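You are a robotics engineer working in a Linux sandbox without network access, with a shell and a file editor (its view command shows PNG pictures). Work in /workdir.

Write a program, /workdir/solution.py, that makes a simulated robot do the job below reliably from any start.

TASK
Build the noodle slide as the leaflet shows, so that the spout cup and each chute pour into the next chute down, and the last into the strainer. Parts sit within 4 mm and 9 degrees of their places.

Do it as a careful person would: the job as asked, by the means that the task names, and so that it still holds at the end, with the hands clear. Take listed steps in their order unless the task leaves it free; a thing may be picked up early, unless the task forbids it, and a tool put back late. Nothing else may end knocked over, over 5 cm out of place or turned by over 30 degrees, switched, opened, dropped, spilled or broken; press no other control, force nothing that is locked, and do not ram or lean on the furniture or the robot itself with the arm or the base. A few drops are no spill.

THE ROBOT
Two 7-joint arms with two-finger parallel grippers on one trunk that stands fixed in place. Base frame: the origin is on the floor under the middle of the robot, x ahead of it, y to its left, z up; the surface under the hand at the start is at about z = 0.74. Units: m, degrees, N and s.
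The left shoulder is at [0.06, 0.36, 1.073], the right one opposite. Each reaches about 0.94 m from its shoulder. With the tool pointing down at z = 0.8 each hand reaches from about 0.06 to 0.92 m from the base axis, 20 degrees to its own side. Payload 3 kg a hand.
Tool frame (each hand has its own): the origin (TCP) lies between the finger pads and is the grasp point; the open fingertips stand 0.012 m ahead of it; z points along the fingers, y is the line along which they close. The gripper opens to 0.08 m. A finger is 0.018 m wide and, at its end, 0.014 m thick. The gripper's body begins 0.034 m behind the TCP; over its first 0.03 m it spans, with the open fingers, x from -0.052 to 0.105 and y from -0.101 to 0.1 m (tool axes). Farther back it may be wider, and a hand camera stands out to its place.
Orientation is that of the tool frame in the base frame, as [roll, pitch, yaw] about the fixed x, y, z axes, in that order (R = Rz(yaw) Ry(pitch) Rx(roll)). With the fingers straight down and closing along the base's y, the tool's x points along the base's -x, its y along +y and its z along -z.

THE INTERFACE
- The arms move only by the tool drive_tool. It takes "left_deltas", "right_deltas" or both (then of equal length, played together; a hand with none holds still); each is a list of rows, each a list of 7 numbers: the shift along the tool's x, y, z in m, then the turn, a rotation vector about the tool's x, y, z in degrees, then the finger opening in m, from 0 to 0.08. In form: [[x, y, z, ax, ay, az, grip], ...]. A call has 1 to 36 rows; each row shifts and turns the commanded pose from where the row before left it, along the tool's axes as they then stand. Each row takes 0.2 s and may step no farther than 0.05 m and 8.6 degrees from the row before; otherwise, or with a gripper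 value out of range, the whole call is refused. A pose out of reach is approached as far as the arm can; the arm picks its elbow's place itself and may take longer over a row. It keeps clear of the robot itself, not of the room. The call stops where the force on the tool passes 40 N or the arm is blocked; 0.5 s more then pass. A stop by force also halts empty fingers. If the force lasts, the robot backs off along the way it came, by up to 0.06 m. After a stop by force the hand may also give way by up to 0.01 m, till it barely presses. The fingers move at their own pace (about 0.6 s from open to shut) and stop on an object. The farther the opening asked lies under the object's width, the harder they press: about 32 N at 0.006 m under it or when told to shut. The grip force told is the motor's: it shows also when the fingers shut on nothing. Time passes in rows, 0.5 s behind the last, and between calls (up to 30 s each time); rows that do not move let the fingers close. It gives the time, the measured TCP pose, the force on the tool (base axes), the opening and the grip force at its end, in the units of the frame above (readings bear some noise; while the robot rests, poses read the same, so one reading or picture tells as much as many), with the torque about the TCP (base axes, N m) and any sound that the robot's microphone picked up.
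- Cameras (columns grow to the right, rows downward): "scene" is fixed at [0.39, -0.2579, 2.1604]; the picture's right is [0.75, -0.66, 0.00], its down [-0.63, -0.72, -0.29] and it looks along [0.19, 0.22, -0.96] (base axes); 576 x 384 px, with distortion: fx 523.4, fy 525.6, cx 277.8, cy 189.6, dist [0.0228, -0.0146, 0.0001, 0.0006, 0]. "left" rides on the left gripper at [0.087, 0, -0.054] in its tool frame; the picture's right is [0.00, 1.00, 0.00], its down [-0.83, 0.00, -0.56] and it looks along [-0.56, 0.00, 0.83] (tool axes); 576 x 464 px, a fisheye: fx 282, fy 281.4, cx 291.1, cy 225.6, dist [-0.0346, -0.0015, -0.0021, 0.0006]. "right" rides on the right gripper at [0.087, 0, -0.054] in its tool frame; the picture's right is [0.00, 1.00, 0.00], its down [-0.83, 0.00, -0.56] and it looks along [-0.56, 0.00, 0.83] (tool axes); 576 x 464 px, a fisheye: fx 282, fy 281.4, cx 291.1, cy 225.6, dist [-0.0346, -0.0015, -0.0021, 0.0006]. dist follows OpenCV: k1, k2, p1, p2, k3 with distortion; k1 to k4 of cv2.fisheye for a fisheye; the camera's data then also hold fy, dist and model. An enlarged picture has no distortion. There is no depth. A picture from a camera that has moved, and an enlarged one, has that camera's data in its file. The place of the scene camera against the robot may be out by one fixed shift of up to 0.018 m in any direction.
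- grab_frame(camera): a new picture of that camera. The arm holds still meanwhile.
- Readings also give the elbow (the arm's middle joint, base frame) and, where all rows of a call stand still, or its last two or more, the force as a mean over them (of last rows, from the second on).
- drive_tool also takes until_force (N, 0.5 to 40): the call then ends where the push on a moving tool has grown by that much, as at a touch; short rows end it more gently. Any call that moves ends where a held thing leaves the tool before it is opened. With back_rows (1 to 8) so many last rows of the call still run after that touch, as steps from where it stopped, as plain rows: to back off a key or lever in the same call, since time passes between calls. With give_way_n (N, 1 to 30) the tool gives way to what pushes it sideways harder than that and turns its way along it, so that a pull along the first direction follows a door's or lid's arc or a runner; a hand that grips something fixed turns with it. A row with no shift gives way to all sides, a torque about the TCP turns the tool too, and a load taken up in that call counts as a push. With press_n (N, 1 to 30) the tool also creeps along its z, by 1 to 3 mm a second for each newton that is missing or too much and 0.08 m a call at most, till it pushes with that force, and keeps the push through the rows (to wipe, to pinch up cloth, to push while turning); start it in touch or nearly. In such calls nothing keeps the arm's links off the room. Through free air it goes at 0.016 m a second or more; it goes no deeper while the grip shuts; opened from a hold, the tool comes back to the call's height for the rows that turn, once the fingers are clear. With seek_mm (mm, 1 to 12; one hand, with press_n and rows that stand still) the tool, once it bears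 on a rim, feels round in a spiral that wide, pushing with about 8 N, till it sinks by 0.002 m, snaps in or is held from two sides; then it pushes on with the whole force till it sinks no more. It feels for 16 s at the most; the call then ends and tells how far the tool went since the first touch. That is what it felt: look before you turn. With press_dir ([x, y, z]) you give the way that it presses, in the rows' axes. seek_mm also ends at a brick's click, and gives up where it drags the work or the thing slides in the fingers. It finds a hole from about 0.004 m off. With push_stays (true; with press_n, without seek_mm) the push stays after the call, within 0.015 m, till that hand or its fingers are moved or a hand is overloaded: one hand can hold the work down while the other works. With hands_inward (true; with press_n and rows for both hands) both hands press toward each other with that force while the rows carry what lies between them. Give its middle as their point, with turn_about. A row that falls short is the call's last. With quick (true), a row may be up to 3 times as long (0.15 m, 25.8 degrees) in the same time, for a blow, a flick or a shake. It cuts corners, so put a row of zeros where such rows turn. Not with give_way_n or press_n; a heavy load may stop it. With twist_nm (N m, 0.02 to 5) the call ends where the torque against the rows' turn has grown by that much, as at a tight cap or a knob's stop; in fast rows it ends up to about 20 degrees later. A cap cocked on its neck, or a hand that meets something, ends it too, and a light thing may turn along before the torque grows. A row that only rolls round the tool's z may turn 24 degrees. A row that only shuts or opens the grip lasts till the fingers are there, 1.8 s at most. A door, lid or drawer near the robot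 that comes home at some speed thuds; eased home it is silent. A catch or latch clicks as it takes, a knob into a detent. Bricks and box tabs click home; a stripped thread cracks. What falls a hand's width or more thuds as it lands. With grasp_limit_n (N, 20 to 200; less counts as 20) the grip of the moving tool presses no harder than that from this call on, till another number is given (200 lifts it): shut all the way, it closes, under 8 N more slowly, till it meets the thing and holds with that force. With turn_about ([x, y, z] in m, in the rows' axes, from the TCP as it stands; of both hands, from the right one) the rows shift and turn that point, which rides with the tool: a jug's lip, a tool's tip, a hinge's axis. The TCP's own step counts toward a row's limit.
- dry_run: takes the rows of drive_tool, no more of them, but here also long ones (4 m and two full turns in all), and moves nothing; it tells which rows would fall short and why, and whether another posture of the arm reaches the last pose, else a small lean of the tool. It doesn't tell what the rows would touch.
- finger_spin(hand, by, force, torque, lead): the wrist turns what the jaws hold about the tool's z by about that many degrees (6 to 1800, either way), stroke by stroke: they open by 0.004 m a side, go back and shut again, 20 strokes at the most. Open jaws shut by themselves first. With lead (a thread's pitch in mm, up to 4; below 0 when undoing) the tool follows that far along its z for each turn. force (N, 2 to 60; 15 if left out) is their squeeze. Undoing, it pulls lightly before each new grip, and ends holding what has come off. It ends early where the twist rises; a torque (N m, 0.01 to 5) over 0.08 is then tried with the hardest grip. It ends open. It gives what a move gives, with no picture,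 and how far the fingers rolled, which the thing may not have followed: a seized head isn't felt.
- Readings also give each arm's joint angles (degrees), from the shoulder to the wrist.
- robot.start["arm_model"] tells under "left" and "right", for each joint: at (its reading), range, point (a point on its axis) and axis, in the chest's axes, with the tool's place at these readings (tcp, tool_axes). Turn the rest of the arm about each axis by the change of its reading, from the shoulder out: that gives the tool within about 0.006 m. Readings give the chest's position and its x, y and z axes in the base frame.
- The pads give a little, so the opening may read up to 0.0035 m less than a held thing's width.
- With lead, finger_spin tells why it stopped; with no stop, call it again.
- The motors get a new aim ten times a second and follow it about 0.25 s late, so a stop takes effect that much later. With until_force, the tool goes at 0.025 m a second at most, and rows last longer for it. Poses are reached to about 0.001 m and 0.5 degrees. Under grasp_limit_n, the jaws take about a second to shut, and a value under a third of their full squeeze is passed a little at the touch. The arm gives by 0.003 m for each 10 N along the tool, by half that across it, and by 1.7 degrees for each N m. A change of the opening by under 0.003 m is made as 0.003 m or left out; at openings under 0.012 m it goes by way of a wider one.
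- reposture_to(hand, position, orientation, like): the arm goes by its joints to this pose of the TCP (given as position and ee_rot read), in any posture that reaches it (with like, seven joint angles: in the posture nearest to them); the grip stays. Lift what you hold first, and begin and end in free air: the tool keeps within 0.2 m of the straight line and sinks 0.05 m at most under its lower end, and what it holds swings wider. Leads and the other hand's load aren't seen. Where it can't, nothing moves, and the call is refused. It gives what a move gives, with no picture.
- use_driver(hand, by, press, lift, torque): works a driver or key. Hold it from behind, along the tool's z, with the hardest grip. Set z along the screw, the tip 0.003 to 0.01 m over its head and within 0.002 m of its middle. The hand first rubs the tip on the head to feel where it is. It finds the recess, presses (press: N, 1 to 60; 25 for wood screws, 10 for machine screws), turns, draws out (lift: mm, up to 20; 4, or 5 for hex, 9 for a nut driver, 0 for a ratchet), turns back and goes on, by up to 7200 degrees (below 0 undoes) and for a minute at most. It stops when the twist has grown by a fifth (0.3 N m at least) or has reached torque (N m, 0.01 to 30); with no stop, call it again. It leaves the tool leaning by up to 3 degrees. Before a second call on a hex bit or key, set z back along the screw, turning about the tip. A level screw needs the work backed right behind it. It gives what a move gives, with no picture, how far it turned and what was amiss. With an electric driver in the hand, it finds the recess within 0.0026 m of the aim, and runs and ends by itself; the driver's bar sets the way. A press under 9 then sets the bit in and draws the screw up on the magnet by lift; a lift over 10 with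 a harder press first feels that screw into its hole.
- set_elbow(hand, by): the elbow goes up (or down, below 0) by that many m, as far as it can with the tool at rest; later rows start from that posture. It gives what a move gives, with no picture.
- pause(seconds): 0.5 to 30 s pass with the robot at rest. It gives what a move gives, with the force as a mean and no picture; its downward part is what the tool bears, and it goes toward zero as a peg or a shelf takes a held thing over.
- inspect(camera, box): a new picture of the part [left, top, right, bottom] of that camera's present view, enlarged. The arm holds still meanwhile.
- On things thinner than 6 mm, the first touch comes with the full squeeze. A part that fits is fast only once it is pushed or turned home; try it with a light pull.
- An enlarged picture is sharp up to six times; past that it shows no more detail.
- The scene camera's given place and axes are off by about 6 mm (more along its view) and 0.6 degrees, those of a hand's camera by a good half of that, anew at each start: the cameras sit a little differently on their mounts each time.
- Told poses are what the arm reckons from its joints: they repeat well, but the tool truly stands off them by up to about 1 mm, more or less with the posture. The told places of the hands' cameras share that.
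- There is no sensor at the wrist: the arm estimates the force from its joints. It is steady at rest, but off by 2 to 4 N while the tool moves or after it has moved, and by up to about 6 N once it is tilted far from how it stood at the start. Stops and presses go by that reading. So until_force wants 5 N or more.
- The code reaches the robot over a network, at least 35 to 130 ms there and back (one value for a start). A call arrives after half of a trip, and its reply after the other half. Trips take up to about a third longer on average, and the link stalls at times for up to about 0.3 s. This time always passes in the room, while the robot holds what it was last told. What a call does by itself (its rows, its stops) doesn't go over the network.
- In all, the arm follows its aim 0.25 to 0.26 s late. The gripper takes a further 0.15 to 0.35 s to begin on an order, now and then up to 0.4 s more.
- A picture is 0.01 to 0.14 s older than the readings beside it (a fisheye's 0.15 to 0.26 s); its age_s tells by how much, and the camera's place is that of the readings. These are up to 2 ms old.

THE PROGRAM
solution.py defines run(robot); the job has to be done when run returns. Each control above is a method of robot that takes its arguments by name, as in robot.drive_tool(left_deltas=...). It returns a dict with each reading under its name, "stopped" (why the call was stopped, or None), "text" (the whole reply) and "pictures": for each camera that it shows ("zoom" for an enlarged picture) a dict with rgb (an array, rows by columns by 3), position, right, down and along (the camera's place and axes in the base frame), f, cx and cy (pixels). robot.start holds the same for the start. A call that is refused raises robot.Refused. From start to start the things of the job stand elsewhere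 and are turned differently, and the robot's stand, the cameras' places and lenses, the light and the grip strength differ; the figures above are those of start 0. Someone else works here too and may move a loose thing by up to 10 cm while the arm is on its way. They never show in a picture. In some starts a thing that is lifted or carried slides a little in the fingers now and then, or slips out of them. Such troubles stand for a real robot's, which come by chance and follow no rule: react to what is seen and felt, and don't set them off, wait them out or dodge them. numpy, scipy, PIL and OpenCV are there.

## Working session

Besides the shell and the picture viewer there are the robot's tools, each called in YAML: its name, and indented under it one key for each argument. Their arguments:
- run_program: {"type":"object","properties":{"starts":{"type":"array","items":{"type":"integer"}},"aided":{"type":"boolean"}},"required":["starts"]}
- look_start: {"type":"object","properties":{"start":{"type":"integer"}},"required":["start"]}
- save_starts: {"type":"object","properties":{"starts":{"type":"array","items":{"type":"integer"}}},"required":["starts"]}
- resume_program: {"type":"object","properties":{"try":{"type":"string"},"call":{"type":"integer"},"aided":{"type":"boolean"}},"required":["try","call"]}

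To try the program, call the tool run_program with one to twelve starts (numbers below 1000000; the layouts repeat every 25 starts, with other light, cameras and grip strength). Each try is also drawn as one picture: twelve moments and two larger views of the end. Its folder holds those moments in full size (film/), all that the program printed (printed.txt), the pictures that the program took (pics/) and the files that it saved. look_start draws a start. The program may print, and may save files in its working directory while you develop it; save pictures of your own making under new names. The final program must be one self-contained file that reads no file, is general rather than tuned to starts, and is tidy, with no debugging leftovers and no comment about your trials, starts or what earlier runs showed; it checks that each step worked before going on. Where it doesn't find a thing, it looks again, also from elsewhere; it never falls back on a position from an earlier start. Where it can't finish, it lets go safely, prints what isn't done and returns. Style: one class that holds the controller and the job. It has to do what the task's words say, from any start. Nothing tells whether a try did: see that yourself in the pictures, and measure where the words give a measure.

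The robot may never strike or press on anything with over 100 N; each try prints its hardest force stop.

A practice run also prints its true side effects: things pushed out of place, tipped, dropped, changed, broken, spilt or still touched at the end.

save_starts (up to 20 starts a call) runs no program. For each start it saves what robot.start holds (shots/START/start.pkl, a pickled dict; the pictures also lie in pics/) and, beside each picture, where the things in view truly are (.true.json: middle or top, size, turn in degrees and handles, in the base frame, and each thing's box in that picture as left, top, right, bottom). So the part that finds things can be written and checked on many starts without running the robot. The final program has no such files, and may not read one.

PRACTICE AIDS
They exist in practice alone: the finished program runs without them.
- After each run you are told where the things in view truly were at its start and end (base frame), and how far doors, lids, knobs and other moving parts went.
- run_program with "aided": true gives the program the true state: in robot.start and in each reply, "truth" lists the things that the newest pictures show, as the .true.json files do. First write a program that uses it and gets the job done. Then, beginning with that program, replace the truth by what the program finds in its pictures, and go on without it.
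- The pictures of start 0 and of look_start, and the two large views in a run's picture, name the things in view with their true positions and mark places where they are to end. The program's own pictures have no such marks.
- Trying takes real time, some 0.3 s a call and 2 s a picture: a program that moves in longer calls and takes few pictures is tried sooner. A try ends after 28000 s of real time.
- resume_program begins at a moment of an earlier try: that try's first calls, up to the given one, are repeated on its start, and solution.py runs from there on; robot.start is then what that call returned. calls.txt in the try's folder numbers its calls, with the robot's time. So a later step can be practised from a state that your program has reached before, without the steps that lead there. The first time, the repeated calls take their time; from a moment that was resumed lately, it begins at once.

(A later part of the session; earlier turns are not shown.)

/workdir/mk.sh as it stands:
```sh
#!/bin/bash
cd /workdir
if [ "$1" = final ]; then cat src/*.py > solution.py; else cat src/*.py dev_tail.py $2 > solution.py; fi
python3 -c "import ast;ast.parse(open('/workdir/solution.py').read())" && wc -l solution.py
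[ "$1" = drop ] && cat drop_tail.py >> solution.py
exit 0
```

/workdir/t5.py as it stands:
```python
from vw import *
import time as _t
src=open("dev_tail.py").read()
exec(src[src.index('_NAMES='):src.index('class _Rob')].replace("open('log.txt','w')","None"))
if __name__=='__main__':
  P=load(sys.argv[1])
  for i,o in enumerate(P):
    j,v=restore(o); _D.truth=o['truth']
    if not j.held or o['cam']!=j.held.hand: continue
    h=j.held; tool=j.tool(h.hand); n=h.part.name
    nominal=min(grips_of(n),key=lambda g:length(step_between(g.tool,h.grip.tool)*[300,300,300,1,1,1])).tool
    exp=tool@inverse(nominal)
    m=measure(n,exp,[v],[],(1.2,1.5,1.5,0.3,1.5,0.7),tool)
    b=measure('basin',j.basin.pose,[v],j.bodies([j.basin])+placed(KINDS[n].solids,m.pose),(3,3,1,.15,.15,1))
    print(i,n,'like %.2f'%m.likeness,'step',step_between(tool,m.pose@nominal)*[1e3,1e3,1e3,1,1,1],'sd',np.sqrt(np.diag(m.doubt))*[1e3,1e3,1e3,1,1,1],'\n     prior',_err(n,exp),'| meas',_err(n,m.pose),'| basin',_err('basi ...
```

```bash
cd /workdir && sed -n 401,770p src/50_job.py; cat dev_tail.py
```

```text
        self.note_basin(self.basin.pose)
        self.note_basin(self.measure_basin(views))
        for part in tops:
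            found = self.measure_seated(part, views)
            if not found.sits_right:
                found = self.measure_seated(part, self.look_about(place_of(part.pose), 2) or views)
            if not found.sits_right:
                part.last_seen, part.pose, part.seat = part.pose, found.pose if found.shown else None, None
                raise RuntimeError(f"the {part.name} doesn't sit in its place")
        self.slide_in_doubt = False

    def catch_up(self):
        """Finds all that the job needs and that is missing."""
        for thing in (self.basin, *self.trays, *self.parts):
            if thing.pose is None:
                self.look_for(thing)
        if self.slide_in_doubt:
            self.check_slide()

    # ------------------------------------------------------------ planning

    def efforts(self, places, grips, hands, twists=(0,)):
        """How hard it is for each hand to set a part down at each place by each grip, and to turn it there."""
        tools, which = np.unique([grip.tool for grip in grips], axis=0, return_inverse=True)
        stops = np.array([upright(HOVER * UP), *upright(yaw=np.unique(np.linspace(min(twists), max(twists), 3)))])
        tools = places[:, None] @ stops[:, None, None] @ tools
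        strains = np.array([strain(posture(self.shoulder[hand], tools).joints).max(0) for hand in hands])
        return strains[..., which.ravel()] + [grip.cost / 2 for grip in grips]

    def ways(self, part, start, ends, twists, surcharge=0.0):
        """Ways to bring a part from the start (None: from the hand that holds it) to one of the ends, easiest first."""
        def fits(place, turns):
            key = (hand, grip.opening, turns, np.round(place @ grip.tool + 1e-9, 4).tobytes())
            if key not in tested:
                tools = [*raised(place, np.linspace(0, HOVER, 5)), *place @ upright(yaw=turns)] @ grip.tool
                tested[key] = is_free(self.shoulder[hand], tools, hand_balls(grip.opening), MM, obstacles[hand])
            return tested[key]

        obstacles, tested, routes_left = {hand: self.obstacles(hand, [part]) for hand in HANDS}, {}, 8
        hands, grips = ((self.held.hand,), [self.held.grip]) if start is None else (HANDS, grips_at(part.name, start))
        efforts = self.efforts(ends, grips, hands, twists) + surcharge + self.whims(len(hands), 1, len(grips))
        if start is not None:
            efforts += self.efforts(start[None], grips, hands)
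        for index in np.argsort(efforts, axis=None)[:np.isfinite(efforts).sum()]:
            side, which_end, which_grip = np.unravel_index(index, efforts.shape)
            hand, end, grip = hands[side], ends[which_end], grips[which_grip]
            if routes_left and (start is None or fits(start, (0,))) and fits(end, twists):
                lifted = self.tool(hand) if start is None else raised(start @ grip.tool, HOVER)
                goal, routes_left = raised(end @ grip.tool, HOVER), routes_left - 1
                way = partial(route, self.shoulder[hand], bodies=obstacles[hand])
                corners = way(lifted, goal, laden(part.name, grip))
                if corners and (start is None or way(self.parking(hand), lifted, hand_balls(grip.opening))):
                    yield Record(part=part, hand=hand, grip=grip, end=end, corners=corners, effort=efforts.flat[index])

    def spare_places(self, part, lying=False):
        """Poses on the trays in which the part would be clear of all others, standing or lying as it does now."""
        rest = at_rest(part.name, turn_of(part.pose)) if lying else pose()
        balls, places = outline_balls(part.name)[::7] + [0, 0, 0, 0.02], []
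        chance, others = np.random.default_rng(0), self.solids([part, *self.trays])
        for tray in self.trays:
            room = KINDS[tray.name].solids[0].high - max(0.04, lying * 0.55 * model(part.name).size)
            spots = chance.uniform(-1, 1, (1500, 3)) * room * [1, 1, 0]
            tried = raised(tray.pose, TRAY_FLOOR) @ upright(spots, chance.uniform(0, 360, len(spots))) @ rest
            places += islice((at for at in tried if not touches(moved(balls, at), others)), 90)
        return np.reshape(places, (-1, 4, 4))

    def detour(self, part, places, goals, twists=(0,), limit=np.inf):
        """The easiest way, within a limit of effort, to one of the places from which there is a way on to a goal."""
        if not len(places) or not len(goals):
            return None
        grips = grips_at(part.name, places[0])
        last_leg = self.efforts(goals, grips, HANDS, twists).min(1, keepdims=True)
        onward = (self.efforts(places, grips, HANDS) + last_leg).min((0, 2))[:, None] + DETOUR_EFFORT
        for way in self.ways(part, None if self.held else part.pose, places, (0,), onward):
            if way.effort > limit:
                break
            if any(self.ways(part, way.end, goals, twists)):
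                return way
        return None

    def plan(self, part, seat):
        """The easiest way to bring a part to the seat, or to a spare place from which there is a way on.

        A fallen part is stood up first; if no hand can do that where it lies, it is laid down elsewhere.
        """
        twists, fallen = KINDS[part.name].twists, has_fallen(part.pose)
        start, goals = None if self.held else part.pose, fitting_turns(part.name, self.basin.pose @ seat)
        direct = None if fallen else next(self.ways(part, start, goals, twists), None)
        if not direct or not (self.held or part.shifts or direct.effort < DETOUR_EFFORT):
            standing = self.spare_places(part)
            way = self.detour(part, standing, goals, twists, direct.effort if direct else np.inf)
            if fallen and not way:
                way = self.detour(part, self.spare_places(part, lying=True), standing)
            if way:
                return Record(**vars(way), final=False)
        return direct and Record(**vars(direct), final=True)

    def plan_clearing(self, part, loose):
        """A way to take a close neighbour away from a part that no hand gets at."""
        def distance(other, at):
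            return length((middle_of(other.name, at) - middle_of(part.name, part.pose))[:2])

        for other in sorted(loose, key=lambda other: distance(other, other.pose)):
            if other is not part and distance(other, other.pose) < ELBOW_ROOM:
                places = [at for at in self.spare_places(other) if distance(other, at) > ELBOW_ROOM]
                for way in self.ways(other, other.pose, np.reshape(places, (-1, 4, 4)), (0,)):
                    return way
        raise RuntimeError(f"there is no way to bring the {part.name} to its seat")

    def building_effort(self, basin):
        """Roughly how hard the hands would find it to reach all seats, with the basin at this pose."""
        total = 0
        for name, seat in STEPS:
            goals = fitting_turns(name, basin @ seat)[:4 if KINDS[name].period else 1]
            efforts = self.efforts(goals, grips_of(name), HANDS, KINDS[name].twists).min((1, 2))
            on_the_left = np.mean([part.pose[1, 3] for part in self.parts if part.name == name]) > 0
            total += min(*efforts + DETOUR_EFFORT * np.array([on_the_left, not on_the_left]), 30)
        return total

    def basin_slides(self):
        """Free slides to the table's near edge as (path, turn), the most useful first: a pull, then maybe a swing."""
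        def near_edge(name, at):
            return apply(at, model(name).points)[:, 0].min()

        def slide(start, aside, turn):
            pull = max(near_edge("basin", start @ upright(yaw=turn)) - table_edge, 0)
            shares = np.linspace(0, 1, 9)[1:]
            return pose(np.outer(shares, (-pull, aside, 0))) @ start @ upright(yaw=shares * turn)

        table_edge = min(near_edge(tray.name, tray.pose) for tray in self.trays) - TRAY_FROM_EDGE
        rim, slides = outline_balls("basin")[::9] + [0, 0, 0, 6 * MM], []
        for aside in np.arange(-4, 5) * 0.02:
            pull = slide(self.basin.pose, aside, 0)
            if touches(moved(rim, pull), self.solids([self.basin, self.leaflet])):
                continue
            slides.append((self.building_effort(pull[-1]) + 4 * abs(aside), pull[-1:], 0))
            for turn in (-90, -60, -30, 30, 60, 90):
                swing = slide(pull[-1], 0, turn)
                swept, others = moved(rim, swing), self.solids([self.basin])
                if not touches(swept, others):
                    effort = self.building_effort(swing[-1]) + 4 * abs(aside) + 1 + abs(turn) / 90
                    effort += 4 * touches(swept + [0, 0, 0, FORK_PLAY], others)
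                    slides.append((effort, np.vstack([pull[-1:], swing]), turn))
        staying = self.building_effort(self.basin.pose) - 0.5
        return [(path, turn) for effort, path, turn in sorted(slides, key=lambda each: each[0]) if effort < staying]

    # ------------------------------------------------------------ handling

    def hover(self, hand, tool, opening):
        """Brings the empty hand over a pose, and gives its view from there."""
        self.park(OTHER[hand])
        self.opening[hand] = min(opening, WIDE_OPEN)
        self.go(hand, above(tool))
        self.raise_elbow(hand)
        view = self.look(hand)
        self.watch(view)
        return view

    def grasp(self, hand, thing, grip, width):
        """Lowers the hovering hand to its grip on a thing, and shuts it. A thing that feels wrong is missing."""
        tool, opening = thing.pose @ grip, self.opening[hand]
        if not is_near(above(tool), self.tool(hand)):
            raise RuntimeError("the grip has to be planned anew")
        if self.drive(hand, [above(tool, HOVER - 3 * MM), tool], until_force=7):
            self.note_missing(thing)
            self.move(hand, above(tool))
            raise RuntimeError(f"the {hand} hand met something on its way down to the {thing.name}")
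        self.drive(hand, opening=0, rest=1)
        if abs(self.gap(hand) - width) > 4 * MM:
            self.note_missing(thing)
            self.let_go(hand, opening)
            raise RuntimeError(f"the {hand} hand didn't get its grip on the {thing.name}")

    def let_go(self, hand, opening):
        self.held = None
        self.move(hand, above(self.tool(hand)), opening=opening)

    def slide_basin(self, hand, path, pinch, fork):
        """Pulls the basin to the path's first pose by a pinch, and swings it through the others by the fork."""
        self.slide_in_doubt = True
        self.check_loose(self.basin, self.hover(hand, self.basin.pose @ pinch, WALL_OPENING))
        self.grasp(hand, self.basin, pinch, BASIN_WALL * MM)
        if not self.drive(hand, path[:1] @ pinch, until_force=25) and len(path) > 1:
            self.drive(hand, path @ fork, WALL_OPENING, until_force=25)
        self.note_basin(path[-1])
        self.let_go(hand, self.gap(hand) + 12 * MM)
        self.check_slide()
        miss = step_between(self.basin.pose, path[-1])
        if length(miss[:3]) > 0.02 or abs(miss[5]) > 10:
            raise RuntimeError("the basin didn't slide along")

    def draw_basin_near(self):
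        """Slides the basin by its near wall to where the hands reach all of it."""
        self.catch_up()
        square = upright(yaw=wrap(yaw_of(self.basin.pose), 90) - yaw_of(self.basin.pose))
        wall = np.array([BASIN_WALL / 2 - BASIN_HALF @ abs(square[:2, 0]), 0, 33]) * MM
        for path, turn in self.basin_slides():
            pinches, forks = square @ pointing(wall, np.add.outer([0, np.sign(turn) * FORK_ANGLE], [-90, 90]))
            tools = np.vstack([[self.basin.pose @ pinches, path[0] @ pinches], path[:, None] @ forks])
            efforts = np.array([strain(posture(self.shoulder[hand], tools).joints).max(0) for hand in HANDS])
            side, which = np.unravel_index(np.argmin(efforts), efforts.shape)
            hand, obstacles = HANDS[side], self.obstacles(HANDS[side], [self.basin])
            if is_free(self.shoulder[hand], tools[:, which], hand_balls(WALL_OPENING), 3 * MM, obstacles):
                return self.slide_basin(hand, path, pinches[which], forks[which])

    def choose(self):
        """The way for the next step's part; but first for whatever is loose in the basin or stands in the way.

        Of like parts the one nearest to the basin goes first, before the growing slide hems it in.
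        """
        loose = sorted((part for part in self.parts if part.seat is None), key=lambda part: -part.pose[2, 3])
        astray = [part for part in loose if self.is_in_basin(part.pose)][:1]
        name, seat = next(step for step in self.open_steps() if not astray or step[0] == astray[0].name)
        wanted = astray or sorted((part for part in loose if part.name == name),
                                  key=lambda part: (not part.shifts, length(place_of(part.pose - self.basin.pose))))
        ways = filter(None, (self.plan(part, seat) for part in wanted))
        return next(ways, None) or self.plan_clearing(wanted[0], loose)

    def fetch(self, way):
        """Picks up the part at the start of its way."""
        part, hand, grip = way.part, way.hand, way.grip
        self.check_loose(part, self.hover(hand, part.pose @ grip.tool, grip.opening))
        self.grasp(hand, part, grip.tool, grip.width)
        askew = step_between(part.pose @ grip.tool, self.tool(hand)) * [1, 0, 1, 0, 1, 0]
        grip = Record(**{**vars(grip), "tool": nudged(grip.tool, askew)})
        self.held = Record(hand=hand, part=part, grip=grip, tries=0)
        self.move(hand, raised(self.tool(hand), HOVER), rest=0)

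    def lower(self, goal, depth=12 * MM, twists=(0,), slack=0.0):
        """Lowers the held part to its goal, at need twisting it under a light push. Tells at which twist it sank."""
        def height():
            return part.pose[2, 3] - goal[2, 3]

        hand, part, grip = self.held.hand, self.held.part, self.held.grip.tool
        if not is_near(raised(goal @ grip, HOVER), self.tool(hand)):
            raise RuntimeError("the way down has to be planned anew")
        down, sunk = (-UP @ (goal @ grip)[:3, :3]).tolist(), max(0.6 * depth, 3 * MM)
        self.move(hand, raised(goal, depth + 10 * MM) @ grip, rest=1)
        self.drive(hand, [raised(goal, -3 * MM) @ grip], until_force=6)
        for before, twist in zip((0, *twists), twists):
            if twist != before:
                self.drive(hand, [part.pose @ upright(yaw=twist - before) @ grip], rest=1, press_n=7, press_dir=down)
            if abs(height()) > 1.8 * MM and height() < 0.7 * depth:
                self.drive(hand, rest=4, press_n=9, press_dir=down)
            if height() < sunk:
                break
        if -4.5 * MM - slack < height() < sunk + slack:
            return twist
        self.slide_in_doubt = True
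        self.move(hand, raised(self.tool(hand), HOVER - height()))
        raise RuntimeError(f"the {part.name} didn't sink into its place")

    def carry(self, way):
        """Carries the held part to over the end of its way, and gives the view from there."""
        self.move(way.hand, *way.corners)
        self.raise_elbow(way.hand)
        view = self.look(way.hand)
        self.check_held(view)
        view = self.past_load(view)
        self.watch(view)
        return view

    def set_down(self, way):
        """Sets the held part down at a spare place; if it has given trouble, it is then looked at afresh."""
        self.carry(way)
        self.lower(way.end, slack=min(self.setbacks, 3) * 3 * MM)
        self.let_go(way.hand, way.grip.opening)
        way.part.pose, way.part.shifts = way.end, way.part.shifts + 1
        if self.setbacks:
            self.note_missing(way.part)

    def put_aside(self):
        """Sets down on a tray what is held, if anything is; standing, if the grip allows it."""
        if not self.held:
            return
        hand, part = self.held.hand, self.held.part
        self.park(OTHER[hand])
        for lying in (False, True)[:1 + has_fallen(part.pose)]:
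            for way in self.ways(part, None, self.spare_places(part, lying), (0,)):
                return self.set_down(way)
        self.rise(hand)
        raise RuntimeError(f"there is no room for the {part.name}")

    def aim(self, seat, view):
        """Where a seat is, by the basin and by the part that it lies on, which each try allows more play."""
        goal, support = self.measure_basin([view]) @ seat, self.top_of_tower(seat)
        if support:
            self.check_seated(support, view)
            found = self.measure_seated(support, [view], SEATED_PLAYS[:self.held.tries])
            if found.shown and found.sits_right:
                goal[:3, 3] = place_of(found.pose @ inverse(support.seat) @ seat)
        return goal

    def deliver(self, seat):
        """Puts the held part on its seat, or down where another grip can take it over."""
        hand, part, kind_of_part = self.held.hand, self.held.part, KINDS[self.held.part.name]
        self.held.tries += 1
        self.park(OTHER[hand])
        way = self.plan(part, seat)
        if not way:
            return self.put_aside()
        if not way.final:
            return self.set_down(way)
        seat = inverse(self.basin.pose) @ way.end
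        twist = self.lower(self.aim(seat, self.carry(way)), kind_of_part.depth, kind_of_part.twists)
        part.seat, self.setbacks = seat @ upright(yaw=twist), 0
        self.let_go(hand, way.grip.opening)
        self.note_basin(self.basin.pose)
        self.check_seated(part, self.look(hand))

    # ------------------------------------------------------------ the whole

    def build(self):
        """Takes the leaflet's open steps in their order, and looks the finished slide over."""
        for _ in range(5 * len(STEPS)):
            self.catch_up()
            if not self.open_steps():
                return self.check_slide()
            name, seat = self.open_steps()[0]
            if not self.held:
                self.fetch(self.choose())
            elif self.held.part.name == name and self.held.tries < 3:
                self.deliver(seat)
            else:
                self.put_aside()
        raise RuntimeError("the work doesn't get on")

    def withdraw(self):
        """Sets straight down what is still held, and takes both hands away."""
        if self.held:
            hand = self.held.hand
            self.drive(hand, [raised(self.tool(hand), TABLE_HEIGHT - self.held.part.pose[2, 3])], until_force=6)
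            self.let_go(hand, WIDE_OPEN)
        for hand in HANDS:
            self.park(hand)

    def persist(self, action, tries):
        """Takes an action up anew until it has worked. Tells whether it has."""
        told = None
        for _ in range(tries):
            try:
                action()
                return True
            except (RuntimeError, ValueError) as trouble:
                self.setbacks += 1
                if str(trouble) != told:
                    told = str(trouble)
                    print(f"Trouble: {told}.")
        return False

    def run(self):
        done = self.persist(self.come_forward, 3) and self.persist(self.survey, 3)
        if done:
            self.persist(self.draw_basin_near, 7)
            done = self.persist(self.build, 30)
        self.persist(self.put_aside, 2)
        self.persist(self.withdraw, 4)
        if done:
            print("The noodle slide is built.")
        else:
            print("Not done:", ", ".join(name for name, _ in self.open_steps()) or "the last check")


def run(robot):
    NoodleSlide(robot).run()


# ======================= DEV ONLY
import pickle as _pk, time as _t, traceback as _tb, functools as _ft
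np.set_printoptions(precision=1, suppress=True, linewidth=220)
_NAMES={'noodle basin':'basin','bamboo chute':'chute','spout cup lid':'lid','water pump':'pump','noodle strainer':'strainer','relish dish':'dish','noodle slide leaflet':'leaflet'}
_D=Record(truth=[],log=open('log.txt','w'),pics=[],job=None,calls=0,clock=0,depth=0)
_T0=_t.time()
def _L(*a):
    print('%4d %6.1f %5.0f'%(_D.calls,_D.clock,_t.time()-_T0),' '*_D.depth,*a,file=_D.log,flush=True)
def _true(name,near):
    best=None
    for x in _D.truth or []:
        if _NAMES.get(x['name'],x['name'])==name and 'centre' in x:
            yaw=x['yaw']+(90 if name in('blue tray','leaflet') else 0); o={'chute':-0.0014,'spout cup':0.0128,'leaflet':0.048}.get(name,0)
            a=upright([x['centre'][0]-o*np.cos(np.radians(yaw)),x['centre'][1]-o*np.sin(np.radians(yaw)),x['foot_top_z'][0]],yaw)
            d=length(place_of(a)-place_of(near))
            if best is None or d<best[0]: best=(d,a,x)
    return best
def _err(name,at):
    b=_true(name,at)
    if not b: return 'no truth'
    mid=apply(at,model(name).middle*[0,0,1])[0]; e=mid-place_of(b[1]); e[2]=at[2,3]-b[1][2,3]
    return 'err %s yaw %.1f lean %.1f/%s'%(e*1000,wrap(yaw_of(at)-yaw_of(b[1]),KINDS[name].period or 90) if KINDS[name].period or name=='pump' else 0,lean_of(at),b[2].get('tilt'))
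def _watch(old,out):
    j=_D.job; held=None
    if j.held:
        h=j.held.hand; at=pose(out[h+'_position']); at[:3,:3]=Rotation.from_euler('xyz',out[h+'_ee_rot'],degrees=True).as_matrix()
        t=_true(j.held.part.name,at@inverse(j.held.grip.tool))
        if t and t[0]<0.08:
            held=t[2]; rel=apply(inverse(at),held['centre'])[0]*1000
            if getattr(_D,'rel',None) is None or _D.rel[0] is not j.held: _D.rel=(j.held,rel)
            elif length(rel-_D.rel[1])>2.5: _L('!!SLID',held['name'],rel-_D.rel[1],'tilt',held.get('tilt'),'z',held['foot_top_z'][0]); _D.rel=(j.held,rel)
    for x in _D.truth:
        if x is held or 'centre' not in x: continue
        c=[y for y in old or [] if y['name']==x['name'] and 'centre' in y]
        if not c or len(c)<sum(y['name']==x['name'] for y in _D.truth): continue
        y=min(c,key=lambda y:length(np.subtract(y['centre'],x['centre']))); d=np.subtract(x['centre'],y['centre'])*1000
        if length(d)>4 or abs(x.get('tilt',0)-y.get('tilt',0))>5: _L('!!MOVED',x['name'],d,'to',x['centre'],'yaw',y.get('yaw'),x.get('yaw'),'tilt',x.get('tilt'),'foot',x.get('foot_top_z',[0])[0],[(h,out[h+'_position']) for h in HANDS])
class _Rob:
    def __init__(s,r): s.r=r; s.start=r.start; s.Refused=r.Refused; _D.truth=r.start.get('truth')
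    def __getattr__(s,n):
        def f(**k):
            out=getattr(s.r,n)(**k); _D.calls+=1; _D.clock=out.get('clock',_D.clock)
            if out.get('truth') is not None:
                _old=_D.truth; _D.truth=out['truth']
                if 'clock' in out: _watch(_old,out)
            if n=='grab_frame':
                p=dict(out['pictures'][k['camera']]); p['rgb']=cv2.imencode('.png',p['rgb'])[1]
                _D.pics.append(dict(cam=k['camera'],pic=p,truth=out.get('truth'),call=_D.calls,state=_state()))
                _L('PIC',len(_D.pics)-1,k['camera'])
            elif n=='drive_tool':
                h='left' if 'left_deltas' in k else 'right'; o={a:b for a,b in k.items() if 'deltas' not in a and a!='press_dir'}
                extra=[l for l in out['text'].split('\n') if l.strip() and not l.startswith(('left_','right_','chest','clock'))]
                j=_D.job; at=pose(out[h+'_position']); at[:3,:3]=Rotation.from_euler('xyz',out[h+'_ee_rot'],degrees=True).as_matrix()
                dj=np.array(out[h+'_joint angles'])-posture(j.shoulder[h],at).joints
                if o or out['stopped'] or abs(dj).max()>45 or (h=='left' and j.things[2].pose is not None and out['left_elbow'][1]>j.things[2].pose[1,3]+0.19) or any('sound' in l.lower() for l in extra): _L('drive',h,len(k[h+'_deltas']),o,np.array(out[h+'_position'])*1000,'F',np.array(out[h+'_ft_force']),'w',out[h+'_gripper_width'],'N',out[h+'_finger_force'],'stop:',out['stopped'] and ('force' if 'as much as was asked' in out['stopped'] else out['stopped']),[l for l in extra if 'sound' in l.lower()], ('DJ',dj,out[h+'_joint angles']) if abs(dj).max()>45 else '',('ELBOW',out['left_elbow']) if h=='left' and j.things[2].pose is not None and out['left_elbow'][1]>j.things[2].pose[1,3]+0.19 else '')
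            else: _L(n,k,out['stopped'])
            return out
        return f
def _state():
    j=_D.job
    d={k:v for k,v in vars(j).items() if k not in('robot','reading')}
    d['reading']={k:v for k,v in j.reading.items() if k not in('pictures','text','truth','arm_model')}
    return _pk.dumps(d)
def _wrap(name,after=None):
    f=getattr(NoodleSlide,name)
    def g(self,*a,**k):
        t0=_t.process_time(); _D.depth+=1
        try: r=f(self,*a,**k)
        except Exception as e:
            _D.depth-=1; _L(name,'RAISES',repr(e)); raise
        _D.depth-=1
        _L(name,after(self,a,r) if after else '','cpu %.1f'%(_t.process_time()-t0)); return r
    setattr(NoodleSlide,name,g)
_best_fit=best_fit; _examine=examine
def _show(tag,name,expected,m): _L(' ',tag,name,'like %.2f share %.2f'%(m.likeness,m.share),'step',step_between(expected,m.pose)*[1e3,1e3,1e3,1,1,1],_err(name,m.pose))
def best_fit(name,expected,views,others,plays):
    m=_best_fit(name,expected,views,others,plays); _show('fit%d'%len(views),name,expected,m); return m
def examine(name,at,views,others):
    m=_examine(name,at,views,others)
    if len(views)==1: _show('exam',name,at,m)
    return m
def _way(s,a,w):
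    return w and '%s %s final=%s effort %.1f tilt %.0f open %.0f/%.0f along %.0f'%(w.part.name,w.hand,w.final,w.effort,(180-lean_of(w.grip.tool))*np.sign(-w.grip.tool[2,0]),w.grip.opening*1000,w.grip.width*1000,w.grip.tool[0,3]*1000)
_wrap('plan',_way)
_wrap('find',lambda s,a,r:(a[0].name,r and (np.round(place_of(a[0].pose),3).tolist(),_err(a[0].name,a[0].pose))))
_wrap('calibrate',lambda s,a,r:(len(a[0]),[place_of(m)*1e3 for m in s.mount.values()],_err('basin',s.basin.pose)))
_wrap('slide_basin',lambda s,a,r:(a[0],place_of(a[1][-1]).tolist(),yaw_of(a[1][-1]),_err('basin',s.basin.pose))); _wrap('plan_clearing',lambda s,a,r:r.part.name)
_wrap('lower',lambda s,a,r:'twist %s gap %.1f'%(r,1000*(s.held.part.pose[2,3]-a[0][2,3]))+' '+_err(s.held.part.name,a[0]))
_wrap('fetch',lambda s,a,r:'w %.1f '%(1000*s.reading[s.held.hand+'_gripper_width'])+_err(s.held.part.name,s.held.part.pose))
_wrap('deliver',lambda s,a,r:'==== open %d'%len(s.open_steps())); _wrap('look_for',lambda s,a,r:a[0].name)
_wrap('check_held',lambda s,a,r:_err(s.held.part.name,s.held.part.pose)); _wrap('check_slide'); _wrap('withdraw'); _wrap('draw_basin_near'); _wrap('survey'); _wrap('put_aside')
def _verdict():
    T=[]
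    for t in [_D.job.robot.r.grab_frame(camera='scene').get('truth')]+[p['truth'] for p in _D.pics[:-4:-1]]:
        T+=[x for x in t or [] if 'centre' in x and not any(y['name']==x['name'] and length(np.subtract(y['centre'],x['centre']))<0.02 for y in T)]
    if not T: return
    _D.truth=T; b=_true('basin',pose())[1]; out=[]
    for name,seat in STEPS:
        t=_true(name,b@seat)
        if not t: out.append(name+' unseen'); continue
        e=place_of(t[1])-place_of(b@seat); y=wrap(yaw_of(t[1])-yaw_of(b@seat),KINDS[name].period or 90) if KINDS[name].period or name=='pump' else 0
        _L('END',name,e*1000,'yaw',y,'tilt',t[2].get('tilt'))
        if length(e)>0.003 or abs(y)>6 or t[2].get('tilt',0)>4: out.append('%s %.0fmm %.0f/%s'%(name,length(e)*1000,y,t[2].get('tilt')))
    print('VERDICT',out[:3] or 'ok')
def run(robot):
    _D.job=j=NoodleSlide(_Rob(robot))
    try: j.run()
    except Exception as e: _L(_tb.format_exc()); print('CRASH',repr(e))
    _pk.dump(_D.pics,open('pics.pkl','wb'))
    _verdict()
    _L('wall %.0f'%(_t.time()-_T0),'cpu %.0f'%_t.process_time())
```

```bash
cd /workdir && ./mk.sh && cat drop_tail.py && cat t37.py | head -40 && cat t50.py && ls runs | tail -10
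```

```text
1864 solution.py
_DROPS=[{'pump':52,'spout cup':50},{'strainer':62,'dish':62},{'spout cup':45,'dish':65},{'strainer':65,'pump':55}]
_fetch0=NoodleSlide.fetch
def _fetch1(self,way):
    _fetch0(self,way)
    if not hasattr(_D,'drops'): _D.drops=dict(_DROPS[int(abs(self.robot.start['left_position'][0])*1e4)%4]); _L('##DROPS',_D.drops)
    n=self.held.part.name; h=self.held.hand
    if n in _D.drops and self.setbacks==0:
        a=_D.drops.pop(n); tool=self.tool(h)
        goals=[raised(tool@pose(turn=(0,s*a,0)),0.0) for s in (1,-1)]
        goals=[g for g in goals if is_free(self.shoulder[h],glide(self.shoulder[h],tool,g),laden(n,self.held.grip),3*MM,self.obstacles(h))]
        if not goals: _L('##NO DROP',n); return
        goal=min(goals,key=lambda g:abs(180-lean_of(g)))
        self.drive(h,[goal],rest=2)
        w=float(min(self.held.grip.width+0.015,0.08)); _L('##DROP',n,a)
        up=(0.04*UP@goal[:3,:3]).tolist()
        self.robot.r.drive_tool(**{h+'_deltas':[[0,0,0,0,0,0,w],[0,0,0,0,0,0,w],[0,0,0,0,0,0,w],[*up,0,0,0,w],[0,0,0,0,0,0,0.0]]})
        self.drive(h,rest=1)
NoodleSlide.fetch=_fetch1
from t5 import *
import glob,re,vw; from t5 import _D,_true,_NAMES
ex=examine; got=[]
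def e2(n,at,v,o):
    m=ex(n,at,v,o); got.append(m); return m
vw.examine=e2
fs=sorted(glob.glob('runs/02[4-9]*/log.txt')+glob.glob('runs/03*/log.txt'))[int(sys.argv[1])::2]
for f in fs:
  pics=[];cases=[]
  for l in open(f):
    m=re.search(r'PIC (\d+)',l)
    if m: pics.append(int(m[1]))
    elif 'RAISES' in l or 'look_for' in l or 'check_slide' in l: pics=[]
    m=re.search(r"^ *(\d+).* find \('(.*?)', \(",l)
    if m and int(m[1])>25 and m[2]!='basin' and pics: cases.append((m[2],list(pics)))
  if not cases: continue
  try: P=load(f.replace('log.txt','pics.pkl'))
  except Exception: continue
  for name,idx in cases:
    try:
      js=[restore(P[i]) for i in idx]; j=js[-1][0]; part=[p for p in j.parts if p.name==name and p.pose is None][0]; got.clear()
      ok=j.find(part,[j.past_load(v) for _,v in js])
    except Exception as e: print(f[5:17],name,'ERR',repr(e)[:60]); continue
    T=[x for i in idx for x in P[i]['truth'] if _NAMES.get(x['name'],x['name'])==name]
    t=min(T,key=lambda x:length(middle_of(name,part.pose)-x['centre'])) if ok and T else None
    up=max([m.likeness for m in got if not has_fallen(m.pose)],default=0); fa=max([m.likeness for m in got if has_fallen(m.pose)],default=0)
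    print(f[5:17],name,t and 'd %.0f lean %.0f/%s yaw %.0f'%(1000*length(middle_of(name,part.pose)-t['centre']),lean_of(part.pose),t['tilt'],wrap(yaw_of(part.pose)-t['yaw']) if name in('chute','spout cup') else 0),'up %.2f fallen %.2f'%(up,fa),flush=True)
from t5 import *
import vw; from t5 import _D,_true,_err
P=load('046_start319'); idx=[int(a) for a in sys.argv[1:]]
js=[restore(P[i]) for i in idx]; j=js[-1][0]; part=[p for p in j.parts if p.name=='spout cup'][0]; views=[v for _,v in js]
got=[]; ex=examine
def e2(n,at,v,o):
    m=ex(n,at,v,o); got.append((m,o)); return m
vw.examine=e2
print(j.find(part,views))
for m,o in sorted(got,key=lambda m:-m[0].likeness)[:5]:
    e=agreements(sum(evidence(v,exact_sketch(part.name,m.pose,v,o),m.pose[None],1) for v in views))[0]
    print('%.2f'%m.likeness,e,(middle_of(part.name,m.pose)*1000).round(),'axis',m.pose[:3,2],'spout',m.pose[:3,0])
imgs=[]; best=max(got,key=lambda m:m[0].likeness)[0]
for v in views:
    img=cv2.resize(v.rgb[...,::-1].copy(),None,fx=4,fy=4,interpolation=cv2.INTER_CUBIC); overlay(img,v,part.name,best.pose,4,(0,0,255))
    c,r=[int(4*x[0]) for x in project(v,np.array([[.873,-.295,.764]]),pose())]
    imgs.append(np.pad(img,((400,400),(400,400),(0,0)))[r+150:r+650,c+150:c+650])
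sheet(imgs,2)
044_start309
045_start302
046_start313
046_start314
046_start315
046_start316
046_start319
046_start320
046_start322
046_start323
```

```bash
cd /workdir && ./mk.sh >/dev/null && (timeout 560 python3 t37.py 0 > r1.txt 2>&1 & timeout 560 python3 t37.py 1 > r2.txt 2>&1; wait); cat r1.txt r2.txt | cut -c1-170
```

```text
024_start110 dish d 1 lean 0/0 yaw 0 up 0.39 fallen 0.41
025_start105 shortest pillar d 1 lean 0/0 yaw 0 up 0.21 fallen 0.21
025_start105 chute d 1 lean 0/0 yaw 0 up 0.42 fallen 0.40
025_start105 short pillar d 1 lean 0/0 yaw 0 up 0.42 fallen 0.26
025_start13/ shortest pillar d 1 lean 0/0 yaw 0 up 0.23 fallen 0.17
025_start13/ chute d 1 lean 0/0 yaw -1 up 0.45 fallen 0.30
025_start13/ short pillar d 1 lean 0/0 yaw 0 up 0.37 fallen 0.14
025_start13/ chute d 1 lean 0/0 yaw -0 up 0.49 fallen 0.39
026_start105 chute d 0 lean 0/0 yaw 0 up 0.45 fallen 0.42
026_start105 short pillar d 1 lean 0/0 yaw 0 up 0.28 fallen 0.16
026_start2/l chute d 1 lean 0/0 yaw -0 up 0.57 fallen 0.51
026_start2/l short pillar d 1 lean 0/0 yaw 0 up 0.44 fallen 0.20
026_start2/l tallest pillar d 1 lean 0/0 yaw 0 up 0.42 fallen 0.12
027_start105 short pillar d 1 lean 0/0 yaw 0 up 0.58 fallen 0.19
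027_start105 chute d 1 lean 0/0 yaw -0 up 0.51 fallen 0.39
027_start22/ short pillar d 1 lean 0/0 yaw 0 up 0.54 fallen 0.21
027_start22/ tall pillar d 1 lean 0/0 yaw 0 up 0.53 fallen 0.22
027_start22/ tallest pillar d 1 lean 0/0 yaw 0 up 0.55 fallen 0.19
031_start106 pump d 1 lean 0/0 yaw 0 up 0.51 fallen 0.23
037_start210 spout cup d 1 lean 64/63 yaw -0 up 0.11 fallen 0.48
037_start227 strainer d 1 lean 0/0 yaw 0 up 0.36 fallen 0.27
038_start227 pump d 1 lean 0/0 yaw 0 up 0.38 fallen 0.13
038_start227 strainer d 2 lean 78/78 yaw 0 up 0.23 fallen 0.57
038_start227 dish d 2 lean 0/0 yaw 0 up 0.51 fallen 0.32
038_start227 dish d 2 lean 0/0 yaw 0 up 0.52 fallen 0.37
038_start227 dish d 1 lean 0/0 yaw 0 up 0.43 fallen 0.33
024_start22/ chute d 1 lean 30/29 yaw -0 up 0.23 fallen 0.48
025_start110 shortest pillar d 1 lean 0/0 yaw 0 up 0.20 fallen 0.17
025_start110 chute d 1 lean 0/0 yaw 0 up 0.42 fallen 0.46
025_start110 short pillar d 1 lean 0/0 yaw 0 up 0.28 fallen 0.16
025_start22/ shortest pillar d 0 lean 0/0 yaw 0 up 0.22 fallen 0.17
025_start22/ chute d 0 lean 0/0 yaw 0 up 0.61 fallen 0.55
025_start22/ short pillar d 1 lean 0/0 yaw 0 up 0.29 fallen 0.26
025_start22/ tallest pillar d 1 lean 0/0 yaw 0 up 0.58 fallen 0.25
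026_start13/ chute d 1 lean 0/0 yaw -1 up 0.46 fallen 0.42
026_start13/ short pillar d 1 lean 0/0 yaw 0 up 0.23 fallen 0.29
026_start22/ chute d 1 lean 0/0 yaw 0 up 0.43 fallen 0.38
026_start22/ short pillar d 1 lean 0/0 yaw 0 up 0.35 fallen 0.33
027_start13/ short pillar d 1 lean 0/0 yaw 0 up 0.54 fallen 0.18
027_start13/ chute d 0 lean 0/0 yaw -0 up 0.48 fallen 0.39
027_start7/l short pillar d 1 lean 0/0 yaw 0 up 0.58 fallen 0.11
029_start22/ short pillar d 3 lean 88/90 yaw 0 up 0.10 fallen 0.62
031_start143 tallest pillar d 1 lean 0/0 yaw 0 up 0.58 fallen 0.19
037_start128 strainer d 1 lean 0/0 yaw 0 up 0.62 fallen 0.30
038_start128 chute d 0 lean 0/0 yaw 1 up 0.21 fallen 0.26
038_start128 chute d 1 lean 0/0 yaw 1 up 0.40 fallen 0.36
```

```bash
cd /workdir && cat runs/046_start323/printed.txt | head -20; grep -n "RAISES\|!!" runs/046_start323/log.txt | cut -c1-220; ./mk.sh drop
```

```text
Trouble: the left hand didn't get its grip on the chute.
Trouble: the tallest pillar didn't sink into its place.
Trouble: the tallest pillar isn't where it was.
Trouble: the tallest pillar doesn't sit in its place.
Trouble: there is no way to bring the tallest pillar to its seat.
Trouble: the way down has to be planned anew.
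The noodle slide is built.
VERDICT ok
84:  26   74.0   144    !!MOVED noodle basin [-92.  20.   0.] to [0.683, -0.036, 0.756] yaw 166.0 166.0 tilt 0 foot 0.74 [('right', [0.5391, 0.0005, 0.773]), ('left', [0.6794, 0.4334, 1.1195])]
177:  98  211.3   283   !!MOVED bamboo chute [-19.  24.   0.] to [0.623, 0.202, 0.77] yaw -4.0 -4.0 tilt 0 foot 0.744 [('right', [0.6818, -0.5151, 1.1204]), ('left', [0.6426, 0.1771, 0.8358])]
182: 101  216.2   289   !!MOVED bamboo chute [  0. -10.   2.] to [0.623, 0.192, 0.772] yaw -4.0 -5.0 tilt 10 foot 0.74 [('right', [0.6816, -0.5151, 1.1205]), ('left', [0.6431, 0.1713, 0.7905])]
183: 102  219.5   292   !!MOVED bamboo chute [ 2.  4. -2.] to [0.625, 0.196, 0.77] yaw -5.0 10.0 tilt 0 foot 0.744 [('right', [0.6818, -0.515, 1.1204]), ('left', [0.6416, 0.1706, 0.836])]
184: 102  219.5   292  fetch RAISES RuntimeError("the left hand didn't get its grip on the chute")
317: 190  410.9   534   lower RAISES RuntimeError("the tallest pillar didn't sink into its place")
318: 190  410.9   534  deliver RAISES RuntimeError("the tallest pillar didn't sink into its place")
339: 206  444.2   594   lower RAISES RuntimeError("the tallest pillar didn't sink into its place")
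340: 206  444.2   594  deliver RAISES RuntimeError("the tallest pillar didn't sink into its place")
359: 219  477.2   649   !!MOVED tallest pillar [-8.  2.  0.] to [0.749, -0.121, 0.845] yaw 166.0 166.0 tilt 0 foot 0.752 [('right', [0.767, -0.1252, 0.986]), ('left', [0.6805, 0.4329, 1.1189])]
362: 220  477.2   651  deliver RAISES RuntimeError("the tallest pillar isn't where it was")
376: 233  516.6   683  check_slide RAISES RuntimeError("the tallest pillar doesn't sit in its place")
390: 240  539.3   712  plan_clearing RAISES RuntimeError('there is no way to bring the tallest pillar to its seat')
420: 259  589.1   763   lower RAISES RuntimeError('the way down has to be planned anew')
421: 259  589.1   763  deliver RAISES RuntimeError('the way down has to be planned anew')
429: 262  592.8   770   lower RAISES RuntimeError('the way down has to be planned anew')
430: 262  592.8   770  deliver RAISES RuntimeError('the way down has to be planned anew')
1864 solution.py
```

run_program:
  starts: [324,326,327,329]
  aided: true

```text
start 324: the program ran to its end; ended at 412 s after 196 calls; force stops 0; side effects: none; picture: runs/047_start324/film.png
truly, at the start (base frame, m): noodle basin middle [0.793, 0.039, 0.756], turned -88.0 degrees; shortest pillar middle [0.745, 0.482, 0.769], turned 1.0 degrees; short pillar middle [0.689, 0.481, 0.793], turned 1.0 degrees; tall pillar middle [0.633, 0.481, 0.818], turned 1.0 degrees; tallest pillar middle [0.577, 0.48, 0.836], turned 1.0 degrees; bamboo chute middle [0.607, 0.263, 0.77], turned -2.0 degrees; bamboo chute middle [0.661, 0.336, 0.77], turned 1.0 degrees; bamboo chute middle [0.598, 0.405, 0.77], turned -2.0 degrees; spout cup middle [0.794, -0.204, 0.775], turned -90.0 degrees; spout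 cup lid middle [0.696, -0.285, 0.756], turned 179.0 degrees; water pump middle [0.778, -0.312, 0.771], turned 70.0 degrees; noodle strainer middle [0.715, -0.195, 0.764], turned 4.0 degrees; relish dish middle [0.594, -0.192, 0.757], turned 65.0 degrees; relish dish middle [0.594, -0.297, 0.757], turned -180.0 degrees; blue tray middle [0.694, -0.252, 0.747], turned -90.0 degrees; cream tray middle [0.663, 0.366, 0.747], turned 1.0 degrees
truly, at the end (base frame, m): noodle basin middle [0.645, 0.017, 0.756], turned -88.0 degrees; shortest pillar middle [0.572, -0.023, 0.777], turned -88.0 degrees; short pillar middle [0.655, -0.073, 0.801], turned -88.0 degrees; tall pillar middle [0.711, 0.014, 0.826], turned -88.0 degrees; tallest pillar middle [0.708, 0.124, 0.844], turned -89.0 degrees; bamboo chute middle [0.572, -0.024, 0.813], turned 92.0 degrees; bamboo chute middle [0.657, -0.073, 0.862], turned -178.0 degrees; bamboo chute middle [0.711, 0.015, 0.911], turned -88.0 degrees; spout cup middle [0.709, 0.112, 0.953], turned -89.0 degrees; spout cup lid middle [0.709, 0.125, 0.989], turned 33.0 degrees; water pump middle [0.646, 0.127, 0.779], turned -1.0 degrees; noodle strainer middle [0.58, 0.073, 0.766], turned 3.0 degrees; relish dish middle [0.656, 0.056, 0.777], turned -22.0 degrees; relish dish middle [0.642, -0.01, 0.777], turned 88.0 degrees; cream tray middle [0.663, 0.366, 0.747], turned 1.0 degrees; blue tray middle [0.694, -0.252, 0.747], turned -90.0 degrees
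The noodle slide is built.
VERDICT ok

start 326: the program ran to its end; ended at 504 s after 219 calls; force stops 0; side effects: none; picture: runs/047_start326/film.png
truly, at the start (base frame, m): noodle basin middle [0.758, 0.061, 0.756], turned -91.0 degrees; shortest pillar middle [0.747, 0.532, 0.769], turned -5.0 degrees; short pillar middle [0.691, 0.537, 0.793], turned -5.0 degrees; tall pillar middle [0.636, 0.542, 0.818], turned -5.0 degrees; tallest pillar middle [0.58, 0.547, 0.836], turned -5.0 degrees; bamboo chute middle [0.641, 0.32, 0.77], turned -5.0 degrees; bamboo chute middle [0.648, 0.395, 0.77], turned -5.0 degrees; bamboo chute middle [0.655, 0.471, 0.77], turned -5.0 degrees; spout cup middle [0.88, -0.243, 0.771], turned -5.0 degrees; spout cup lid middle [0.708, -0.258, 0.756], turned 152.0 degrees; water pump middle [0.793, -0.251, 0.771], turned 161.0 degrees; noodle strainer middle [0.694, -0.151, 0.764], turned -126.0 degrees; relish dish middle [0.59, -0.14, 0.757], turned -159.0 degrees; relish dish middle [0.62, -0.262, 0.757], turned -34.0 degrees; cream tray middle [0.653, 0.425, 0.747], turned -5.0 degrees; blue tray middle [0.695, -0.22, 0.747], turned -90.0 degrees
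truly, at the end (base frame, m): noodle basin middle [0.623, 0.061, 0.756], turned -91.0 degrees; short pillar middle [0.63, -0.029, 0.801], turned -91.0 degrees; tall pillar middle [0.689, 0.054, 0.826], turned -91.0 degrees; tallest pillar middle [0.691, 0.165, 0.844], turned 0.0 degrees; bamboo chute middle [0.548, 0.023, 0.813], turned 89.0 degrees; bamboo chute middle [0.631, -0.03, 0.862], turned 179.0 degrees; bamboo chute middle [0.689, 0.057, 0.911], turned -91.0 degrees; spout cup middle [0.912, -0.243, 0.764], turned -7.0 degrees; spout cup lid middle [0.708, -0.258, 0.756], turned 152.0 degrees; water pump middle [0.629, 0.171, 0.779], turned 177.0 degrees; noodle strainer middle [0.56, 0.119, 0.766], turned 159.0 degrees; relish dish middle [0.635, 0.098, 0.777], turned 93.0 degrees; relish dish middle [0.619, 0.035, 0.777], turned -29.0 degrees; cream tray middle [0.653, 0.425, 0.747], turned -5.0 degrees; blue tray middle [0.695, -0.22, 0.747], turned -90.0 degrees; yellow t-shirt middle [0.886, -0.458, 0.772], its own corners (two of the hem, then the upper outer ends) [[0.879, -0.379, 0.741], [0.888, -0.451, 0.741], [0.786, -0.507, 0.741], [0.961, -0.403, 0.741]], the middle of its top edge [0.861, -0.542, 0.745], 20% lying open
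Trouble: the pump slipped out of the fingers.
Trouble: the grip has to be planned anew.
Trouble: the spout cup slipped out of the fingers.
Trouble: there is no way to bring the spout cup to its seat.
Not done: spout cup, lid
VERDICT ['spout cup 479mm 86/0', 'lid 483mm 0/0']

start 327: the program ran to its end; ended at 648 s after 274 calls; force stops 0; side effects: none; picture: runs/047_start327/film.png
truly, at the start (base frame, m): noodle basin middle [0.767, 0.012, 0.756], turned -87.0 degrees; shortest pillar middle [0.73, 0.473, 0.769], turned 3.0 degrees; short pillar middle [0.674, 0.471, 0.793], turned 3.0 degrees; tall pillar middle [0.618, 0.468, 0.818], turned 3.0 degrees; tallest pillar middle [0.562, 0.466, 0.836], turned 3.0 degrees; bamboo chute middle [0.654, 0.249, 0.77], turned 3.0 degrees; bamboo chute middle [0.651, 0.324, 0.77], turned 3.0 degrees; bamboo chute middle [0.647, 0.4, 0.77], turned 3.0 degrees; spout cup middle [0.819, -0.221, 0.775], turned -52.0 degrees; spout cup lid middle [0.726, -0.326, 0.756], turned 91.0 degrees; water pump middle [0.816, -0.342, 0.771], turned -56.0 degrees; noodle strainer middle [0.65, -0.212, 0.764], turned -27.0 degrees; relish dish middle [0.567, -0.231, 0.757], turned 93.0 degrees; relish dish middle [0.616, -0.322, 0.757], turned -177.0 degrees; cream tray middle [0.651, 0.355, 0.747], turned 3.0 degrees; blue tray middle [0.695, -0.27, 0.747], turned -90.0 degrees
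truly, at the end (base frame, m): noodle basin middle [0.629, 0.008, 0.756], turned -88.0 degrees; shortest pillar middle [0.556, -0.032, 0.777], turned -87.0 degrees; short pillar middle [0.641, -0.081, 0.801], turned -88.0 degrees; tall pillar middle [0.696, 0.006, 0.826], turned -88.0 degrees; tallest pillar middle [0.692, 0.115, 0.844], turned -88.0 degrees; bamboo chute middle [0.556, -0.034, 0.813], turned 93.0 degrees; bamboo chute middle [0.643, -0.081, 0.862], turned -178.0 degrees; bamboo chute middle [0.695, 0.007, 0.911], turned -88.0 degrees; spout cup middle [0.692, 0.103, 0.953], turned -88.0 degrees; spout cup lid middle [0.691, 0.116, 0.989], turned -56.0 degrees; water pump middle [0.629, 0.118, 0.779], turned -1.0 degrees; noodle strainer middle [0.563, 0.064, 0.766], turned -74.0 degrees; relish dish middle [0.64, 0.046, 0.777], turned 180.0 degrees; relish dish middle [0.626, -0.018, 0.777], turned 132.0 degrees; blue tray middle [0.695, -0.27, 0.747], turned -90.0 degrees; cream tray middle [0.651, 0.354, 0.747], turned 3.0 degrees
Trouble: the basin isn't where it was.
Trouble: the strainer slipped out of the fingers.
Trouble: the dish slipped out of the fingers.
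Trouble: the grip has to be planned anew.
The noodle slide is built.
VERDICT ok

start 329: the program ran to its end; ended at 499 s after 235 calls; force stops 0; side effects: none; picture: runs/047_start329/film.png
truly, at the start (base frame, m): noodle basin middle [0.741, -0.075, 0.756], turned -87.0 degrees; shortest pillar middle [0.739, 0.365, 0.769], turned 0.0 degrees; short pillar middle [0.683, 0.365, 0.793], turned 0.0 degrees; tall pillar middle [0.627, 0.365, 0.818], turned 0.0 degrees; tallest pillar middle [0.571, 0.365, 0.836], turned 0.0 degrees; bamboo chute middle [0.653, 0.144, 0.77], turned 0.0 degrees; bamboo chute middle [0.653, 0.22, 0.77], turned 0.0 degrees; bamboo chute middle [0.653, 0.296, 0.77], turned 0.0 degrees; spout cup middle [0.798, -0.324, 0.775], turned 167.0 degrees; spout cup lid middle [0.661, -0.446, 0.756], turned -96.0 degrees; water pump middle [0.769, -0.454, 0.771], turned 103.0 degrees; noodle strainer middle [0.673, -0.288, 0.764], turned 113.0 degrees; relish dish middle [0.595, -0.325, 0.757], turned 180.0 degrees; relish dish middle [0.595, -0.415, 0.757], turned 180.0 degrees; cream tray middle [0.655, 0.25, 0.747], turned 0.0 degrees; blue tray middle [0.695, -0.37, 0.747], turned -90.0 degrees
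truly, at the end (base frame, m): noodle basin middle [0.644, -0.076, 0.756], turned -87.0 degrees; shortest pillar middle [0.572, -0.118, 0.777], turned -87.0 degrees; short pillar middle [0.657, -0.165, 0.801], turned -177.0 degrees; tall pillar middle [0.711, -0.077, 0.826], turned -176.0 degrees; tallest pillar middle [0.705, 0.033, 0.844], turned -88.0 degrees; bamboo chute middle [0.572, -0.12, 0.813], turned 93.0 degrees; bamboo chute middle [0.659, -0.166, 0.862], turned -177.0 degrees; bamboo chute middle [0.71, -0.076, 0.911], turned -87.0 degrees; spout cup middle [0.706, 0.02, 0.953], turned -88.0 degrees; spout cup lid middle [0.706, 0.033, 0.989], turned 48.0 degrees; water pump middle [0.642, 0.034, 0.779], turned -179.0 degrees; noodle strainer middle [0.578, -0.022, 0.766], turned 33.0 degrees; relish dish middle [0.654, -0.037, 0.777], turned -178.0 degrees; relish dish middle [0.642, -0.102, 0.777], turned 91.0 degrees; cream tray middle [0.655, 0.25, 0.747], turned 0.0 degrees; blue tray middle [0.695, -0.37, 0.747], turned -90.0 degrees
Trouble: the grip has to be planned anew.
Trouble: the spout cup slipped out of the fingers.
The noodle slide is built.
VERDICT ok
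```

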